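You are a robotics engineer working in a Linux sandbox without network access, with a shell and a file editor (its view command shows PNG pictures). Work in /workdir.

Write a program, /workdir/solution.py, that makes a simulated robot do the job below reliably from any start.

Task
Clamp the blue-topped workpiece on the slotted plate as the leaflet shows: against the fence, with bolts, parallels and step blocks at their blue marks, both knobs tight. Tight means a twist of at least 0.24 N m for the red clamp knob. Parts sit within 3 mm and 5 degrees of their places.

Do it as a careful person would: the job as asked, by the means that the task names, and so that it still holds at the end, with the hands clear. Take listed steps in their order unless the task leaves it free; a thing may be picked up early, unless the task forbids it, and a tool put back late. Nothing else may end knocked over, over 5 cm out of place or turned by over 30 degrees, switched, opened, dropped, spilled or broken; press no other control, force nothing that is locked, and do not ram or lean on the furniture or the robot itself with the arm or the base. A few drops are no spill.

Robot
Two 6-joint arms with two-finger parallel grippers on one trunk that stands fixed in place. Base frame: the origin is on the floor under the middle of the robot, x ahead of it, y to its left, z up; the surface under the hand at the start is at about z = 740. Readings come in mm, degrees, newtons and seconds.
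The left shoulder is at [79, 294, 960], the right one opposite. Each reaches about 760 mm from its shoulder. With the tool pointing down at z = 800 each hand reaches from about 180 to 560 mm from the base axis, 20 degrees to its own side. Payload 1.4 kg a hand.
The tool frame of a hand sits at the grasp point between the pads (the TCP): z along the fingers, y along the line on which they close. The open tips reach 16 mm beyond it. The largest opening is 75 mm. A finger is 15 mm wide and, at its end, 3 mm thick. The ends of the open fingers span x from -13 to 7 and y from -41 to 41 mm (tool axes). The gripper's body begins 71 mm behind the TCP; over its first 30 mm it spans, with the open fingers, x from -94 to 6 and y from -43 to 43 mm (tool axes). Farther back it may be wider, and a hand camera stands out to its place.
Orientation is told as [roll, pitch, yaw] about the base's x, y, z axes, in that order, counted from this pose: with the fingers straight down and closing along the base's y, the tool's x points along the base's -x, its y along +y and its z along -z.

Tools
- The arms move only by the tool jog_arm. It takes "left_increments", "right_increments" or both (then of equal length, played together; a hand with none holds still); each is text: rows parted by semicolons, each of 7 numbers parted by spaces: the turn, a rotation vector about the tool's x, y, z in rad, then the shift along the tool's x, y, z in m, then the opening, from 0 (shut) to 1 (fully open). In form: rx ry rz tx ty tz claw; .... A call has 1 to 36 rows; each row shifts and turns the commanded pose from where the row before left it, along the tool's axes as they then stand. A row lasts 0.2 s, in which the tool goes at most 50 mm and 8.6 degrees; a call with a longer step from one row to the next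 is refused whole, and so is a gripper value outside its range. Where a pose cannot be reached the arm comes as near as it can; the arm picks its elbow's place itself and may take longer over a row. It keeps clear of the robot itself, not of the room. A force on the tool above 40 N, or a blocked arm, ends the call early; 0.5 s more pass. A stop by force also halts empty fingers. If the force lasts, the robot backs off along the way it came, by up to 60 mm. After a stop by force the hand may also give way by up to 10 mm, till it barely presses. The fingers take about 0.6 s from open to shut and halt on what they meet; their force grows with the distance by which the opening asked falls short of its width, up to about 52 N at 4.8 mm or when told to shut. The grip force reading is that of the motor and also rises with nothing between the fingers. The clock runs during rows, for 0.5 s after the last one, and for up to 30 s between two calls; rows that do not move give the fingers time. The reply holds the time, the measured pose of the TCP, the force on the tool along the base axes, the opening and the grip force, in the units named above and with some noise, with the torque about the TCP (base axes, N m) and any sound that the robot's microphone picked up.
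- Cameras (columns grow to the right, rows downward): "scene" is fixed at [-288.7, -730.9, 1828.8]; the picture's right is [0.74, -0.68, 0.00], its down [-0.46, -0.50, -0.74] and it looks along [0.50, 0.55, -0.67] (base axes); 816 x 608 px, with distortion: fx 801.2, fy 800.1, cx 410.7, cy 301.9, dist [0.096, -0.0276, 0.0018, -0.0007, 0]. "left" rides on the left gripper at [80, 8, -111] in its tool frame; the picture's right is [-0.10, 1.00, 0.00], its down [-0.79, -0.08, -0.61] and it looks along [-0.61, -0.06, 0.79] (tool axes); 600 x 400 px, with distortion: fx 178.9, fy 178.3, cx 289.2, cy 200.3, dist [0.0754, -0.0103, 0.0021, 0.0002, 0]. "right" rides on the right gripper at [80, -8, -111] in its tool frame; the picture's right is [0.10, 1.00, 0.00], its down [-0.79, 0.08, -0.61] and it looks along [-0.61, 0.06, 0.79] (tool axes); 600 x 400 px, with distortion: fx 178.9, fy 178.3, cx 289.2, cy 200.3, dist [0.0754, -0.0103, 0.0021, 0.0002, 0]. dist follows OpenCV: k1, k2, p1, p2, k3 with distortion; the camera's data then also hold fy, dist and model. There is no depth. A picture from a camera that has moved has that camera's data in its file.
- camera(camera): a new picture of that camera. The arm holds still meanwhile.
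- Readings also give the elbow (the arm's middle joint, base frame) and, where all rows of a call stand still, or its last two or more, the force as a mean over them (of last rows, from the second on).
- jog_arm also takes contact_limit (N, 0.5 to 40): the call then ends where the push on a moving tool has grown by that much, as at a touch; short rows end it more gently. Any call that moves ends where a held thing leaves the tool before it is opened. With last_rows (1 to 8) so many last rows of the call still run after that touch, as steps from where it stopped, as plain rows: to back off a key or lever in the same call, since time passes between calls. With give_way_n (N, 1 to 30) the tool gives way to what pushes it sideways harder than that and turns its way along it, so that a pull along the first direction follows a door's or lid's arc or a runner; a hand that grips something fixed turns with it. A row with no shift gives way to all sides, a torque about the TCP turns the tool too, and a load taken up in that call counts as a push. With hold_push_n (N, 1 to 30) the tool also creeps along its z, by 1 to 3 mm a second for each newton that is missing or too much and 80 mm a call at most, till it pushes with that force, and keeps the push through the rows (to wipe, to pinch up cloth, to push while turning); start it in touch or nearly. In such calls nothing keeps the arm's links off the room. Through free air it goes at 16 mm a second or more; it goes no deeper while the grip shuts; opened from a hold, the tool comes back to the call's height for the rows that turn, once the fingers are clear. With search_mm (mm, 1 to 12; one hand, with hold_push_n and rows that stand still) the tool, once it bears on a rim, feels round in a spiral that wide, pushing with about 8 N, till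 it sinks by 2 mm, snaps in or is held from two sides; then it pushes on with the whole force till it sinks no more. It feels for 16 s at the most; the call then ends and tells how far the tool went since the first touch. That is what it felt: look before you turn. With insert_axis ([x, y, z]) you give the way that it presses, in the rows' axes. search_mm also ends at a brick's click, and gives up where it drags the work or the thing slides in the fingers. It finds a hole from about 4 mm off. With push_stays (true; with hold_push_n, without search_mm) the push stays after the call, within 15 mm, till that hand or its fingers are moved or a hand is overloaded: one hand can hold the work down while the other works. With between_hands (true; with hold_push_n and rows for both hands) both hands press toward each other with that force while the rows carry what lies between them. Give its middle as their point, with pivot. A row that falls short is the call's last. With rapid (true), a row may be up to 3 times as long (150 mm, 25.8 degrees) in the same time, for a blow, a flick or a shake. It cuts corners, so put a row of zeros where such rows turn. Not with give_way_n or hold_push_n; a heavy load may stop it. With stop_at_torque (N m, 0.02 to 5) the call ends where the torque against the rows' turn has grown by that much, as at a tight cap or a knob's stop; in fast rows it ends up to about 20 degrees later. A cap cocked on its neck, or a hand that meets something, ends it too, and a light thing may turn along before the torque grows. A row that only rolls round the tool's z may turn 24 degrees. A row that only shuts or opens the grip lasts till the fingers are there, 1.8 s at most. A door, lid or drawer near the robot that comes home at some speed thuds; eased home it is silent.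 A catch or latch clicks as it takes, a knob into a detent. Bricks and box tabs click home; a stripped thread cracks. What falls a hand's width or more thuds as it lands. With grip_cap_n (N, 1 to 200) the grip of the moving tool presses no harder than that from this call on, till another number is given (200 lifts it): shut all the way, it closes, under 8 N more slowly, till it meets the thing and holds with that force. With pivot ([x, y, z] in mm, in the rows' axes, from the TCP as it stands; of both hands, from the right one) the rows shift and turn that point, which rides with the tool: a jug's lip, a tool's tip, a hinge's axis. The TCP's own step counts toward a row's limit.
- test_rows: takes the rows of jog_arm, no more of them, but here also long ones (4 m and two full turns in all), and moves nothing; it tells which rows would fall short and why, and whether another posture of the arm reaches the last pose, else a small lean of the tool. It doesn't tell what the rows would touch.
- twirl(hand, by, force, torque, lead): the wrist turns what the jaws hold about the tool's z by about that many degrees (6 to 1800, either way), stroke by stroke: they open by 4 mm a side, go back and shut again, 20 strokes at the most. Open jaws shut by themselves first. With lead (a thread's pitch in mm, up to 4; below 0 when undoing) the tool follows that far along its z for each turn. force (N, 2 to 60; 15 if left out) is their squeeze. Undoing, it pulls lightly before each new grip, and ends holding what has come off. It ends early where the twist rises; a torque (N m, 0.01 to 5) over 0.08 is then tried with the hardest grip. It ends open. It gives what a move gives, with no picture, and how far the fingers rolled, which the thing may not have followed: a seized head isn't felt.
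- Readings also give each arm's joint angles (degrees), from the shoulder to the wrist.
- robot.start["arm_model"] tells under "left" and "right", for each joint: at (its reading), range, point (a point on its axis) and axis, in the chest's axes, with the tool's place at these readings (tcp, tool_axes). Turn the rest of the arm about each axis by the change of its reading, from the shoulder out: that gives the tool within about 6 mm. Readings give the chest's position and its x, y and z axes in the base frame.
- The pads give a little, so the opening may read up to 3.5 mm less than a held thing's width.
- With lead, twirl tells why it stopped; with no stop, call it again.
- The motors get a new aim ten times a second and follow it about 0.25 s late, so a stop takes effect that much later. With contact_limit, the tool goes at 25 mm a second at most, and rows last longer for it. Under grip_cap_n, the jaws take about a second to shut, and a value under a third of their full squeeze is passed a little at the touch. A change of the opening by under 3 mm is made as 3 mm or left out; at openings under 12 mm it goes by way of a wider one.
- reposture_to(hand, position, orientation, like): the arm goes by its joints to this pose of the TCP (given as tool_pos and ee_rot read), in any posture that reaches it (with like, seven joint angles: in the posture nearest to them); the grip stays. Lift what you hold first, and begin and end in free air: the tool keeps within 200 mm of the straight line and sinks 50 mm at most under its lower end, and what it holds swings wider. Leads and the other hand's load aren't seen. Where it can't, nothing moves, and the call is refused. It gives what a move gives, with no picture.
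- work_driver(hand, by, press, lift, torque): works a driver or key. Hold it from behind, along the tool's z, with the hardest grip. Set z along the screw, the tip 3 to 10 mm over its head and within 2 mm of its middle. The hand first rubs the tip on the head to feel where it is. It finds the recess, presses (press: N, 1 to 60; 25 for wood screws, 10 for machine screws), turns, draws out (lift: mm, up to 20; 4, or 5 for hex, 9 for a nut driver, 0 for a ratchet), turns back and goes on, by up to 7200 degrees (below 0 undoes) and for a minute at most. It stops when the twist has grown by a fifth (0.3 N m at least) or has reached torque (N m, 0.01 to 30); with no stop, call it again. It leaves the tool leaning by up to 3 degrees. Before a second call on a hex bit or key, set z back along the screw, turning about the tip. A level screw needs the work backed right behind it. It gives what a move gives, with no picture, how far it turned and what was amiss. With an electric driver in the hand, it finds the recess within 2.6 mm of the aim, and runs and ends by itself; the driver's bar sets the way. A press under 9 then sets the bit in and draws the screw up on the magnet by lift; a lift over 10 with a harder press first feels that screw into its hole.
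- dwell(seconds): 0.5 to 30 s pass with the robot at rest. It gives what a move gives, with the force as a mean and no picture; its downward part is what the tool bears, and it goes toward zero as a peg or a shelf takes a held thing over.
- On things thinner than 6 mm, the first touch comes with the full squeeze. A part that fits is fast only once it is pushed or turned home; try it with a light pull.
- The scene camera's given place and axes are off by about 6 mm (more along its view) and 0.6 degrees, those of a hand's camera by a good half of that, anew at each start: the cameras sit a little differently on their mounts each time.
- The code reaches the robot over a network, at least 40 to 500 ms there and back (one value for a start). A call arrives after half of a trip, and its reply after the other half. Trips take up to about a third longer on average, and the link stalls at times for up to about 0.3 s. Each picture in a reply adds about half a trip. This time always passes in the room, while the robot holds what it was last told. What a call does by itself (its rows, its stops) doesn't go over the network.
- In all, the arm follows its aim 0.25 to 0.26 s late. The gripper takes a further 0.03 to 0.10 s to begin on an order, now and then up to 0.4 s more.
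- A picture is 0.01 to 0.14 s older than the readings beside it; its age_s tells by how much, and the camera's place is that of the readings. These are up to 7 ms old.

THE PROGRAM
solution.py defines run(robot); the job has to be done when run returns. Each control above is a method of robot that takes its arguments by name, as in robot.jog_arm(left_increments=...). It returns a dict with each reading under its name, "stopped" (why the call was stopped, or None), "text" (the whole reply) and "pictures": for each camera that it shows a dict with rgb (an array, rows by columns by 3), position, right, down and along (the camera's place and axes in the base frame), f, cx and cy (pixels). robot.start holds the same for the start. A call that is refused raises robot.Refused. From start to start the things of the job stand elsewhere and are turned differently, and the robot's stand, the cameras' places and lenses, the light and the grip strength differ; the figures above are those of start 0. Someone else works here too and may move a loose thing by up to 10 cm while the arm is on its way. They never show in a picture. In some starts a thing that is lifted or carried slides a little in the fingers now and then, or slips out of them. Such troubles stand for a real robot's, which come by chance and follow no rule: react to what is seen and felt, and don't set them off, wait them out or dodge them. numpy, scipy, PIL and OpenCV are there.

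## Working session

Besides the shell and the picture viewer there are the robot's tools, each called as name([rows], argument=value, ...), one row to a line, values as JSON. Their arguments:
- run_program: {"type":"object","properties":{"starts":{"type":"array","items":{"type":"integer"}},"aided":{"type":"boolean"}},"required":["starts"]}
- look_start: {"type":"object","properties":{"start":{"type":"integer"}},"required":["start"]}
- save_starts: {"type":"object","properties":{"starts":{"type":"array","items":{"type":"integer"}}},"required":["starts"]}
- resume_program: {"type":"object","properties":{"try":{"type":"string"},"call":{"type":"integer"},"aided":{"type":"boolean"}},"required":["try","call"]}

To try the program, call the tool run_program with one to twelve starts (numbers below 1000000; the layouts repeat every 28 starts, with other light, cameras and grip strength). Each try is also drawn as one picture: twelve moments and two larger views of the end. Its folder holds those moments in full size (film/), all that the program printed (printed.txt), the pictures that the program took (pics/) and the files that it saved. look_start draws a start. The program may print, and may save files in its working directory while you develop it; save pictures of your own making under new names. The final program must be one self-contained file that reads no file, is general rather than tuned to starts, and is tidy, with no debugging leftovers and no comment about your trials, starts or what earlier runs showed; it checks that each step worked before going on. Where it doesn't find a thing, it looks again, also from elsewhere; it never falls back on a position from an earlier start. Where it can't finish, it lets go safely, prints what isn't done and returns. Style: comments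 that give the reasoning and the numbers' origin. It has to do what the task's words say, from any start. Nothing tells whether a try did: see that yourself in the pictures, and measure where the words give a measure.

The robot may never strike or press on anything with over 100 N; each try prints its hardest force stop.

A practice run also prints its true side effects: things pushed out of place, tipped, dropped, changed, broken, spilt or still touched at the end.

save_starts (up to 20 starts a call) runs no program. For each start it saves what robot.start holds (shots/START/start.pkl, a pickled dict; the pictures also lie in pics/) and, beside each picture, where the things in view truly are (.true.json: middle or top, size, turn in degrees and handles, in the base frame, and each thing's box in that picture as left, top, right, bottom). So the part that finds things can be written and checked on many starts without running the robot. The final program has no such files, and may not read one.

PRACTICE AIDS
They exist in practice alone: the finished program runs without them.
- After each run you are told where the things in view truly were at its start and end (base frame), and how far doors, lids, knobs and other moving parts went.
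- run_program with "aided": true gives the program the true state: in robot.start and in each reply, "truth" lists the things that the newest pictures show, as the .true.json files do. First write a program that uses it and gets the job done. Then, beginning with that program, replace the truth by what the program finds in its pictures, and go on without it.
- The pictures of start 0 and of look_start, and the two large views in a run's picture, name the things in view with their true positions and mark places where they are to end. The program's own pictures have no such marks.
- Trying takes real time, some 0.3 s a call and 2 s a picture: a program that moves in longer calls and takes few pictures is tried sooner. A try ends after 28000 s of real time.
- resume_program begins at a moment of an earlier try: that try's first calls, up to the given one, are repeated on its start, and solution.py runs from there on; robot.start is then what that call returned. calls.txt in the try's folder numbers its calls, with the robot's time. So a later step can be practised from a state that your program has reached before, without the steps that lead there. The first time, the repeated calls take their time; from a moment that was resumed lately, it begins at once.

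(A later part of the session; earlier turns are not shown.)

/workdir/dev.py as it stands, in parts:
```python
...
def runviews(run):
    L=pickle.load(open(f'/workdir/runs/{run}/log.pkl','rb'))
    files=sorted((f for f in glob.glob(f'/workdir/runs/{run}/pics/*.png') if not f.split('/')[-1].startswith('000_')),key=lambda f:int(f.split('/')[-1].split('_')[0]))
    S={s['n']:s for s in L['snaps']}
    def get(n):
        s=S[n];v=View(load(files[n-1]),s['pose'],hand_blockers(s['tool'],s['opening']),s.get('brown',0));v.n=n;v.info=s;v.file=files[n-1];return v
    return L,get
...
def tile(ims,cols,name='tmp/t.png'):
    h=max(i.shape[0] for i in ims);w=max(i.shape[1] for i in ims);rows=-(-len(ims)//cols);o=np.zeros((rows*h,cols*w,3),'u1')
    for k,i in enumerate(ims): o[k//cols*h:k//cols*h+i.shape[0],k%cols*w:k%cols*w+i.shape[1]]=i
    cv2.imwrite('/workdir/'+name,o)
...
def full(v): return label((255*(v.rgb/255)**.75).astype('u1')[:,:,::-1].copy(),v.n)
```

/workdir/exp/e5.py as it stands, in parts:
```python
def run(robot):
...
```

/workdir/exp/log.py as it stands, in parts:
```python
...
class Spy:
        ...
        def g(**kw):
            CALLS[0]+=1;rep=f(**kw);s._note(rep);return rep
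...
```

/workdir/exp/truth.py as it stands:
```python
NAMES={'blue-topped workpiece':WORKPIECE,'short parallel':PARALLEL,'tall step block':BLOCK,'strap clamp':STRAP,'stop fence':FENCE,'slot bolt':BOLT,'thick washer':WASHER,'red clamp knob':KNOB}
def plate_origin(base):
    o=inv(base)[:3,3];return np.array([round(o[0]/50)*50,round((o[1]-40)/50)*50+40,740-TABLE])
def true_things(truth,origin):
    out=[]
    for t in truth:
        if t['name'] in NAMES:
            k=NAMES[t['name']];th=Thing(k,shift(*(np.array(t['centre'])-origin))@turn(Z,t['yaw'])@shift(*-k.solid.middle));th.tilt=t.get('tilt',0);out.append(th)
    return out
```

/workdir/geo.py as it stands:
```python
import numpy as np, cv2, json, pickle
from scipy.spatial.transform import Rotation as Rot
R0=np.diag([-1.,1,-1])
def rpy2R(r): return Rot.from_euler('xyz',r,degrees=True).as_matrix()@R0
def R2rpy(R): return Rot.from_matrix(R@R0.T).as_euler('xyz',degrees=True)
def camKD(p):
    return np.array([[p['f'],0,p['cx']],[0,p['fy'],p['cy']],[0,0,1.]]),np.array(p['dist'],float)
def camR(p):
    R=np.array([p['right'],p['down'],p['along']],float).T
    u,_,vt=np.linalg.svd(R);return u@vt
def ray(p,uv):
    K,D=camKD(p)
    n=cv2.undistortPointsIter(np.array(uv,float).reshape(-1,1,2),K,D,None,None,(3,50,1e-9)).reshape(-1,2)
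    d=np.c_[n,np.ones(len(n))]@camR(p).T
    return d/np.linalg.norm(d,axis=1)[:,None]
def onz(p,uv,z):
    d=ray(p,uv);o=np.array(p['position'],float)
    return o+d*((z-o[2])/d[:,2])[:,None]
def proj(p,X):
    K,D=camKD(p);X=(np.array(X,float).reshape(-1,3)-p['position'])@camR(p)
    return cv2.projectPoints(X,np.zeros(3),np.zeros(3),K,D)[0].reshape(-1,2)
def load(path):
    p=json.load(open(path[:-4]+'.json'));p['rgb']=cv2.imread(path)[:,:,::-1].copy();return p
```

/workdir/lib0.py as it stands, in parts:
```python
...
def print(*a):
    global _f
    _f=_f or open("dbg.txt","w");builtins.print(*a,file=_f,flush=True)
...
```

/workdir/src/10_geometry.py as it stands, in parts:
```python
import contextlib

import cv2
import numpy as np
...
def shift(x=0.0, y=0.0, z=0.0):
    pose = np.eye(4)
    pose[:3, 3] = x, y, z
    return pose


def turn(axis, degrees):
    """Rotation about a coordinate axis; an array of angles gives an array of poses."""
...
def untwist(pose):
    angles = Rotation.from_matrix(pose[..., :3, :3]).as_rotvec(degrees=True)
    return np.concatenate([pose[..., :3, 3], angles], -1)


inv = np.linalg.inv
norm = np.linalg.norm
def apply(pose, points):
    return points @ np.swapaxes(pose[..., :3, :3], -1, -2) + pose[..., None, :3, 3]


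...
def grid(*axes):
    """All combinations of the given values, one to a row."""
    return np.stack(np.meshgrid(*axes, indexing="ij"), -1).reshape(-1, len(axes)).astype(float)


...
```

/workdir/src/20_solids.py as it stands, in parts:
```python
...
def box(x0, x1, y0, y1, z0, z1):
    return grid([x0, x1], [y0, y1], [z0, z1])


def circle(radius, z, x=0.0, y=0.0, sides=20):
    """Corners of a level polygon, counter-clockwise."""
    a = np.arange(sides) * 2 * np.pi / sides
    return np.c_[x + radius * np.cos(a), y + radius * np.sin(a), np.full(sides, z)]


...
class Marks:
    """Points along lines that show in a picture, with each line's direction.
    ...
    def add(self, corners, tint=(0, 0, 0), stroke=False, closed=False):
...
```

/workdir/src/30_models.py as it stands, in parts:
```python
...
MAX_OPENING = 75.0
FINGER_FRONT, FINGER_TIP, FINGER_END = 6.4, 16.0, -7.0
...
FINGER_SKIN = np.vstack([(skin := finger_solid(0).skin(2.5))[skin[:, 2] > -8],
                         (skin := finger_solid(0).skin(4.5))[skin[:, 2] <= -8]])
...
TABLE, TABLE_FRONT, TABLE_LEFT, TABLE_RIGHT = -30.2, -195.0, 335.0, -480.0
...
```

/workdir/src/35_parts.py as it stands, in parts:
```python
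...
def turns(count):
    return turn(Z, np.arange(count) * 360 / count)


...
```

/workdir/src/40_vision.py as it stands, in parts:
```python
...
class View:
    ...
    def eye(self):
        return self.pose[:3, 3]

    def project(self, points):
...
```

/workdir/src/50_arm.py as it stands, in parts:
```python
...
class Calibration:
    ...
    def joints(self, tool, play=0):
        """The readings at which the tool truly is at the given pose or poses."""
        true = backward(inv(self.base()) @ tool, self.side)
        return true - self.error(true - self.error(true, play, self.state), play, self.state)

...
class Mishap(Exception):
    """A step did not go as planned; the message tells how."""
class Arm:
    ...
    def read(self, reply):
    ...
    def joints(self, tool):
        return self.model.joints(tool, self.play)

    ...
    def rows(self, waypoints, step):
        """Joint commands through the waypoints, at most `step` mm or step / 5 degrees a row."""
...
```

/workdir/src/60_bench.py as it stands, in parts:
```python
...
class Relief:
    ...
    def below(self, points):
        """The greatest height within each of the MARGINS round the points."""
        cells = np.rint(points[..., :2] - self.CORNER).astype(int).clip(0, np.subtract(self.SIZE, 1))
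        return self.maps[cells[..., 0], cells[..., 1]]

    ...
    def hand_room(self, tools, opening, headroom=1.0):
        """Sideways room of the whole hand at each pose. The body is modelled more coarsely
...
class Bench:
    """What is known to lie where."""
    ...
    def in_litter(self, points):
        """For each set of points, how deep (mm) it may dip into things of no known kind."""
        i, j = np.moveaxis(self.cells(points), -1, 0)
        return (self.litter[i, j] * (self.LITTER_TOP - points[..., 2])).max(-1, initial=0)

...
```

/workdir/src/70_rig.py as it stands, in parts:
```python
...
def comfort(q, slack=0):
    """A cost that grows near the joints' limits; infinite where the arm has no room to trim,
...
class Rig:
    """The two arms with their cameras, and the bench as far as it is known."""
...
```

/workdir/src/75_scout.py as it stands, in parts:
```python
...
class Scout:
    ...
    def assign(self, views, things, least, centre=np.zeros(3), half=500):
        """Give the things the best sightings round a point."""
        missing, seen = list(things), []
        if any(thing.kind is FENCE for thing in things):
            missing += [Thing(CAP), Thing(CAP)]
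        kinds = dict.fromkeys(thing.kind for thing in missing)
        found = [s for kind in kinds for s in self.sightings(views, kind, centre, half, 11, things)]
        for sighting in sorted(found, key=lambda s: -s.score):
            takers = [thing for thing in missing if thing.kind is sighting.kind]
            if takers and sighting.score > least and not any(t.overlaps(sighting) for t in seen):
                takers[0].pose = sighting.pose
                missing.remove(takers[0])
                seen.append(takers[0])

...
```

View /workdir/tmp/t.png

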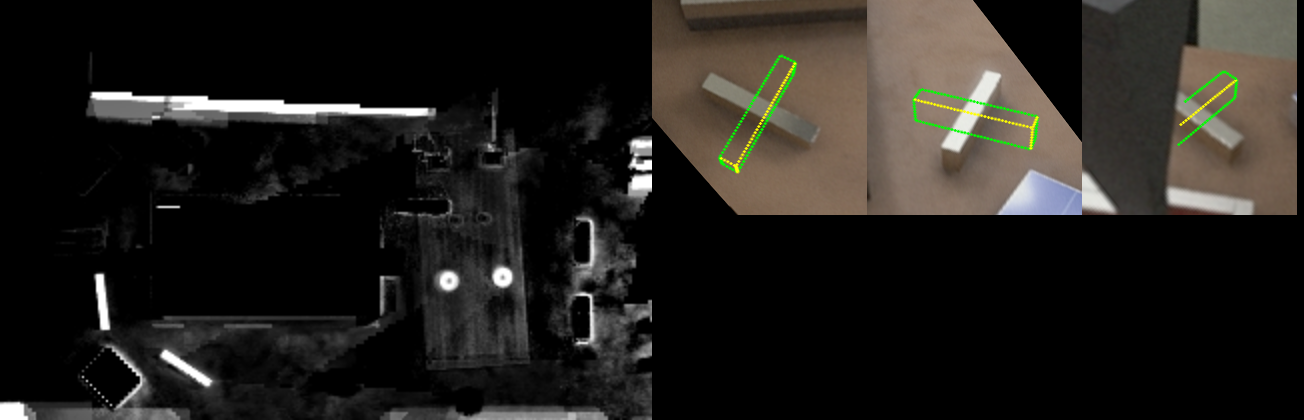

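```bash
cd /workdir && export OMP_NUM_THREADS=1 && python - <<'E'
from t_insp import *
ims=[]
for run in('017_start9','017_start53'):
  L,get=runviews(run);F=L['snaps'][-1]['fixtures']['leaflet'];o=plate_origin(L['snaps'][-1]['base'])
  print(untwist(F),[(np.array(t['centre'])-o,t['yaw'],t['size']) for t in L['truth'] if 'milling' in t['name']])
  m=Marks(4).add([(155,215,268.5),(0,215,0),(0,-215,0),(155,-215,268.5)])
  for n in ((12,13) if run[-1]=='9' else (18,19)):
    v=get(n);im=full(v)
    for x in v.project(apply(F,m.rows[:,:3])): cv2.circle(im,tuple(int(a) for a in x),1,(0,255,0),-1)
    ims.append(im)
tile(ims,2)
E
```

```text
[198.   -3.  -30.2   0.    0.   -3. ] [(array([292. ,   6. , 102.8]), -92.0, [420.0, 193.0, 265.0])]
[204.   27.  -30.2   0.    0.    1. ] [(array([297. ,  34. , 102.8]), -90.0, [420.0, 193.0, 265.0])]
```

View /workdir/tmp/t.png

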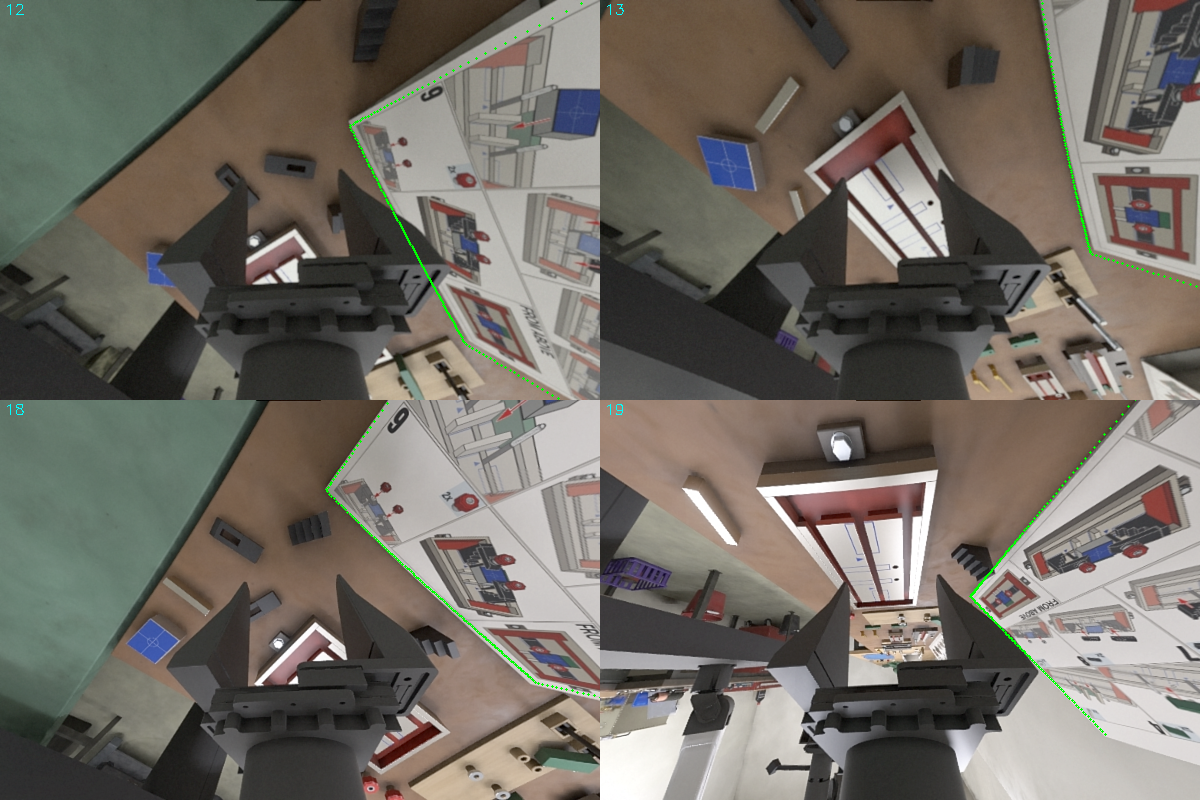

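```bash
cd /workdir && python - <<'E'
p='src/75_scout.py';s=open(p).read()
s=s.replace('''        for sighting in sorted(found, key=lambda s: -s.score):
            takers''','''        for sighting in found:
            # Far from the plate lie the other jobs' parts, some of which look much alike.
            sighting.score -= max(norm(sighting.middle) - 400, 0) / 300
        for sighting in sorted(found, key=lambda s: -s.score):
            takers''')
open(p,'w').write(s)
p='src/10_geometry.py';s=open(p).read()
s=s.replace("import contextlib\n","import contextlib\nimport functools\n")
open(p,'w').write(s)
p='src/60_bench.py';s=open(p).read()
s+='''
    def free_spots(self, thing):
        """Points of the table where a thing can be put down, and the free room round each."""
        taken = self.litter | (self.relief([thing]).below(self.table)[..., 0] > TABLE + 1)
        taken[:6] = taken[:, -6:] = True  # the table's front and left edges
        room = cv2.distanceTransform(np.uint8(~taken), cv2.DIST_L2, 5) * self.CELL
        spots, room = self.table[::4, ::4].reshape(-1, 3), room[::4, ::4].ravel()
        enough = room > thing.kind.solid.radius + 4
        return spots[enough], room[enough]
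'''
open(p,'w').write(s)
E
cat > src/80_planner.py <<'E'


# ---------------------------------------------------------------- planning grasps

def on_finger(points, margin):
    """Which points (tool frame) lie within the finger's outline, seen along the closing axis."""
    x, z = points[..., X], points[..., Z]
    back = np.interp(z, [-72, -12, 8, FINGER_TIP], [-88, -29.5, -11, FINGER_END])
    return (z < FINGER_TIP + margin) & (x < FINGER_FRONT + margin) & (x > back - margin)


@functools.cache
class Grasps:
    """The ways to hold a kind of part: tool poses in the part's frame, widths and costs."""

    CELL = 1.5
    PAD = (points := grid(np.arange(-30, 7, CELL), [0], np.arange(15.25, -8, -CELL)))[on_finger(points, 0)]

    def __init__(self, kind):
        found = [self.sample(kind, pinch, angle)
                 for pinch in kind.pinches for angle in np.arange(0, 360, 7.5)]
        self.tools, self.widths, self.costs = (np.concatenate(column) for column in zip(*found))

    def sample(self, kind, pinch, angle):
        """The grasps of a pair of faces whose fingers point one way."""
        corners = np.vstack([box(x0, x1, 0, 0, z0, z1) for x0, x1, z0, z1 in pinch.faces])
        local = apply(turn(Y, -angle), corners)
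        low, size = local.min(0), np.ptp(local, axis=0)
        depths = np.unique(np.minimum([6, 9, 13, 18, 26, 36, 48, size[Z] - 1.2], size[Z] + 3))
        side = np.clip(size[X] / 2 - 5, 0, 21)
        aside = low[X] + size[X] / 2 + np.linspace(-side, side, 2 * round(side / 7) + 1)
        tools = np.array([turn(Y, angle) @ shift(x, 0, low[Z] + depth - FINGER_TIP) @ flip
                          for x in aside for depth in depths for flip in turns(2)])
        pad = apply(tools, self.PAD)
        x, z = pad[..., X, None], pad[..., Z, None]
        x0, x1, z0, z1 = pinch.faces.T
        touch = ((x > x0) & (x < x1) & (z > z0) & (z < z1)).any(-1)
        area = touch.sum(1) * self.CELL ** 2 + 1e-6
        centre = (touch[..., None] * pad).sum(1) * self.CELL ** 2 / area[:, None]
        skin = apply(inv(pinch.frame), kind.skin)
        lever = norm((centre - skin.mean(0))[:, ::2], axis=1)
        # The part must stay out of the palm, and its wider places away from the fingers.
        held = apply(inv(tools), skin)
        wider = abs(skin[:, Y]) > pinch.width / 2 + 0.3
        fits = (held[..., Z].min(1) > -52) & ~on_finger(held[:, wider], 1.5).any(1) & (area > 20)
        costs = 50 / np.minimum(area, 160) + lever / 18 + pinch.width ** 2 / 9000
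        return pinch.frame @ tools[fits], np.full(fits.sum(), pinch.width), costs[fits]


class Stop:
    """Somewhere a part is taken from or brought to, with what each grasp costs there.

    `poses` are equally good poses of the part. From each it must also be able to make the
    `moves` (motions in the world frame), and `wish` may add a cost for the tool's poses.
    """

    SPARE = 3.5  # mm between a pad and the part as the fingers come and go

    def __init__(self, rig, kind, poses, relief, moves=(), wish=None):
        self.rig, self.kind, self.poses, self.relief = rig, kind, poses, relief
        self.grasps = Grasps(kind)
        self.moves = [np.eye(4), *moves]
        tools = poses[:, None] @ self.grasps.tools
        # With a level closing axis the fingers can come and go straight down and up.
        sound = (tools[..., Z, Z] < -0.42) & (abs(tools[..., Z, Y]) < 0.3)
        tools = tools[sound]
        tilt = np.degrees(np.arccos(-tools[:, Z, Z].clip(-1, 1)))
        self.costs = np.full((2,) + sound.shape, np.inf)
        for costs, arm in zip(self.costs, rig.arms):
            reach = np.max([comfort(arm.joints(move @ tools))
                            for move in [*self.moves, shift(z=45)]], 0)
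            costs[sound] = reach + (wish(tools) if wish else (tilt / 40) ** 2)
        self.checked = ~np.isfinite(self.costs).any(0)

    def check(self, grasps):
        """Add the cost of tight room to these grasps; that is too slow to do for all."""
        i, j = np.nonzero(~self.checked[:, grasps])
        j = grasps[j]
        self.checked[i, j] = True
        tools = self.poses[i] @ self.grasps.tools[j]
        opening = np.minimum(self.grasps.widths[j] + 2 * self.SPARE, MAX_OPENING)
        room = np.min([self.relief.hand_room(move @ tools, opening, 0.7) for move in self.moves], 0)
        tips = FINGER_SKIN[::12] + opening[:, None, None] * [0, 0.5, 0]
        litter = self.rig.bench.in_litter(apply(tools, np.hstack([tips, tips * [1, -1, 1]])))
        self.costs[:, i, j] += np.where(room < 0, np.inf, 2.5 / (room.clip(0) + 1) + litter / 4)


class Move:
    """The cheapest way to take a part from one stop to another in one grasp."""

    def __init__(self, origin, target):
        self.target, grasps = target, origin.grasps
        while True:
            costs = grasps.costs + origin.costs.min(1) + target.costs.min(1)
            best = np.argsort(costs.min(0))[:200]
            arm, self.grasp = costs[:, best[0]].argmin(), best[0]
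            self.cost = costs[arm, self.grasp]
            if np.isinf(self.cost) or all(stop.checked[:, self.grasp].all() for stop in (origin, target)):
                break
            for stop in (origin, target):
                stop.check(best[np.isfinite(costs.min(0)[best])])
        self.arm, self.width = origin.rig.arms[arm], grasps.widths[self.grasp]
        self.hold = inv(grasps.tools[self.grasp])
        # The poses of the part, among its equals, that the grasp is meant for.
        self.start, self.end = (stop.poses[stop.costs[arm, :, self.grasp].argmin()]
                                for stop in (origin, target))


def flips_needed(kind, attitudes):
    """How many times a part in each attitude has to be put down to get upright.

    One grasp turns it by up to a right angle, about a closing axis that is level.
    """
    axes = np.vstack([(kind.symmetry @ pinch.frame)[:, :3, Y] for pinch in kind.pinches])
    ups = [(attitude @ kind.symmetry)[:, Z, :3] for attitude in [*kind.rests, *attitudes]]

    def linked(a, b):
        level = (abs(a @ axes.T) < 0.3)[:, None] & (abs(b @ axes.T) < 0.3)
        return (level.any(-1) & (a @ b.T > -0.05)).any()

    counts = [0 if up[:, Z].max() > 0.95 else 9 for up in ups]
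    for _ in kind.rests:
        counts = [min([count] + [counts[i] + 1 for i in range(len(kind.rests)) if linked(up, ups[i])])
                  for count, up in zip(counts, ups)]
    return counts[len(kind.rests):]


def resting_stops(rig, thing, rest, relief):
    """Stops on free spots of the table: where both arms reach best, and near the thing."""
    spots, room = rig.bench.free_spots(thing)
    far = np.max([norm((spots - arm.shoulder)[:, :2], axis=1) for arm in rig.arms], 0)
    chosen = []
    for distance in (far, far, far, norm(spots - thing.middle, axis=1)):
        cost = distance / 60 - np.minimum(room, 70) / 15
        cost += sum(10 * (norm(spots - spot, axis=1) < 70) for spot in chosen)
        chosen.append(spots[cost.argmin()])
    alike = ((rest @ thing.kind.symmetry @ inv(rest))[:, Z, Z] > 0.99).sum()
    return [Stop(rig, thing.kind, shift(*spot) @ turn(Z, heading) @ rest @ thing.kind.symmetry, relief)
            for spot in chosen for heading in np.arange(0, 360 / alike, 30)]


def plan(rig, thing, target):
    """The next move towards the target: straight there, or by way of a spot on the table."""
    kind, relief = thing.kind, target.relief
    origin = Stop(rig, kind, thing.pose @ kind.symmetry, relief)
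    direct = Move(origin, target)
    if direct.cost < 6.5:
        return direct
    options = [(direct.cost, direct)]
    now, *later = flips_needed(kind, [thing.pose, *kind.rests])
    for rest, flips in zip(kind.rests, later):
        if flips == max(now - 1, 0):
            for stop in resting_stops(rig, thing, rest, relief):
                first = Move(origin, stop)
                if first.cost < min(cost for cost, _ in options):
                    onward = Move(stop, target).cost
                    # Where it cannot go on at once, a spot open to many grasps is best.
                    spare = 30 - 10 * np.isfinite(stop.costs).any(1).mean()
                    options.append((first.cost + min(onward, spare), first))
    cost, move = min(options, key=lambda option: option[0])
    if np.isinf(cost):
        raise Mishap(f"no grasp brings a {kind.name} any nearer to its place")
    return move
E
cat > t_plan.py <<'E'
from dev import *
import types
exec(open('/workdir/exp/truth.py').read())
def fake(s):
    d=pickle.load(open(f'shots/{s}/start.pkl','rb'));rig=Rig(types.SimpleNamespace(start=d))
    th={}
    for c in('scene','left','right'):
        for t in json.load(open(f'shots/{s}/pics/000_{c}.true.json'))['things']: th[t['name'],tuple(t['centre'])]=t
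    return rig,list(th.values())
if __name__=='__main__':
    for k in Bench.PARTS:
        t=time.time();g=Grasps(k);print(k.name,len(g.tools),'%.1fs'%(time.time()-t),'min cost %.2f'%g.costs.min(),flips_needed(k,k.rests))
E
python t_plan.py; python - <<'E'
import pickle,glob,json
from dev import *
exec(open('/workdir/exp/truth.py').read())
print({r:plate_origin(pickle.load(open(f'runs/016_start{r}/log.pkl','rb'))['snaps'][-1]['base'])[:2].tolist() for r in [31,37,40,44,46,48,51,53,54]})
print([t for t in json.load(open('shots/3/pics/000_scene.true.json'))['things']][:2])
E
```

```text
bolt 7323 0.4s min cost 0.34 [0, 9, 9]
fence 6076 0.2s min cost 0.41 [0, 1, 1, 2]
parallel 6064 0.2s min cost 0.35 [0, 2, 1]
workpiece 11556 0.5s min cost 0.47 [0, 1, 1, 2]
step block 4386 0.4s min cost 0.41 [0, 1, 9]
strap 5747 0.2s min cost 0.38 [0, 2, 2, 2, 1]
washer 364 0.0s min cost 1.45 [0]
knob 528 0.0s min cost 0.54 [0, 2, 1, 1]
{31: [400.0, -10.0], 37: [500.0, 40.0], 40: [500.0, -60.0], 44: [500.0, -10.0], 46: [450.0, -110.0], 48: [350.0, -110.0], 51: [450.0, -110.0], 53: [500.0, -60.0], 54: [350.0, -10.0]}
[{'name': 'stop fence', 'centre': [531.0, -80.0, 759.0], 'size': [56.0, 14.0, 38.0], 'yaw': 153.0, 'tilt': 0, 'foot_top_z': [740.0, 778.0], 'box': [487, 301, 514, 318]}, {'name': 'blue-topped workpiece', 'centre': [262.0, 272.0, 750.0], 'size': [60.0, 50.0, 20.0], 'yaw': -30.0, 'tilt': 0, 'foot_top_z': [740.0, 760.0], 'box': [300, 259, 327, 282]}]
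```

```bash
cd /workdir && ls -la . src exp && wc -l src/*
```

```text
.:
total 220
drwxr-xr-x  9 agent agent  4096 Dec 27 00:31 .
drwxr-xr-x 22 root  root   4096 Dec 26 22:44 ..
-rw-r--r--  1 agent agent   220 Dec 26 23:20 build.py
-rw-r--r--  1 agent agent  1148 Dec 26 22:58 cal1.py
-rw-r--r--  1 agent agent  2303 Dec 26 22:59 cal2.py
-rw-r--r--  1 agent agent  1782 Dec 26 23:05 cal3.py
-rw-r--r--  1 agent agent     0 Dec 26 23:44 dbg.txt
-rw-r--r--  1 agent agent  3954 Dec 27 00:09 dev.py
-rw-r--r--  1 agent agent   408 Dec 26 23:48 ds.py
drwxr-xr-x  2 agent agent  4096 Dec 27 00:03 exp
-rw-r--r--  1 agent agent  2115 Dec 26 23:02 fing1.py
-rw-r--r--  1 agent agent  1089 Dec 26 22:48 geo.py
-rw-r--r--  1 agent agent   720 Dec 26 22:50 kin.py
-rw-r--r--  1 agent agent  5601 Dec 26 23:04 lib0.py
-rw-r--r--  1 agent agent   764 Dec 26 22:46 mont.py
drwxr-xr-x  2 agent agent  4096 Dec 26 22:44 pics
-rw-r--r--  1 agent agent   768 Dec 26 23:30 plot.py
-rw-r--r--  1 agent agent   544 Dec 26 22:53 rect.py
drwxr-xr-x 36 agent agent  4096 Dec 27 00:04 runs
drwxr-xr-x 30 agent agent  4096 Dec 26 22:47 shots
-rw-r--r--  1 agent agent 79100 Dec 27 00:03 solution.py
drwxr-xr-x  2 agent agent  4096 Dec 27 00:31 src
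drwxr-xr-x  3 agent agent  4096 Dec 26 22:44 start0
-rw-r--r--  1 agent agent  1283 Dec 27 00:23 t_asg.py
-rw-r--r--  1 agent agent   556 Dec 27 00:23 t_asg2.py
-rw-r--r--  1 agent agent  1214 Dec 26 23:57 t_close.py
-rw-r--r--  1 agent agent  1590 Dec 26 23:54 t_find.py
-rw-r--r--  1 agent agent   738 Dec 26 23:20 t_fing.py
-rw-r--r--  1 agent agent  2843 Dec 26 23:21 t_fing2.py
-rw-r--r--  1 agent agent  1736 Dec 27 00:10 t_insp.py
-rw-r--r--  1 agent agent   567 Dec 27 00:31 t_plan.py
-rw-r--r--  1 agent agent   730 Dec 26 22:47 tab.py
drwxr-xr-x  2 agent agent  4096 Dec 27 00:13 tmp
-rw-r--r--  1 agent agent  6562 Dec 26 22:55 vis0.py

exp:
total 40
drwxr-xr-x 2 agent agent 4096 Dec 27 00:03 .
drwxr-xr-x 9 agent agent 4096 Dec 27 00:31 ..
-rw-r--r-- 1 agent agent  942 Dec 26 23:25 e1.py
-rw-r--r-- 1 agent agent  675 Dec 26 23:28 e2.py
-rw-r--r-- 1 agent agent 1920 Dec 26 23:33 e3.py
-rw-r--r-- 1 agent agent 1283 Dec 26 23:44 e4.py
-rw-r--r-- 1 agent agent  447 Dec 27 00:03 e5.py
-rw-r--r-- 1 agent agent 3257 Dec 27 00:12 log.py
-rw-r--r-- 1 agent agent 2183 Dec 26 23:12 servo1.py
-rw-r--r-- 1 agent agent  581 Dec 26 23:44 truth.py

src:
total 120
drwxr-xr-x 2 agent agent  4096 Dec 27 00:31 .
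drwxr-xr-x 9 agent agent  4096 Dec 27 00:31 ..
-rw-r--r-- 1 agent agent  4241 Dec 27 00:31 10_geometry.py
-rw-r--r-- 1 agent agent  5499 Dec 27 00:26 20_solids.py
-rw-r--r-- 1 agent agent  4010 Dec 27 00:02 30_models.py
-rw-r--r-- 1 agent agent 10663 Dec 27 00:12 35_parts.py
-rw-r--r-- 1 agent agent  8441 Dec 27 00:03 40_vision.py
-rw-r--r-- 1 agent agent 12353 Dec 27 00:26 45_finder.py
-rw-r--r-- 1 agent agent 12208 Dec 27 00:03 50_arm.py
-rw-r--r-- 1 agent agent  6215 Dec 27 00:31 60_bench.py
-rw-r--r-- 1 agent agent  8805 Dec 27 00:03 70_rig.py
-rw-r--r-- 1 agent agent  5762 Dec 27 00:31 75_scout.py
-rw-r--r-- 1 agent agent  8372 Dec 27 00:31 80_planner.py
  110 src/10_geometry.py
  123 src/20_solids.py
   87 src/30_models.py
  243 src/35_parts.py
  167 src/40_vision.py
  235 src/45_finder.py
  267 src/50_arm.py
  121 src/60_bench.py
  179 src/70_rig.py
  110 src/75_scout.py
  163 src/80_planner.py
 1805 total
```

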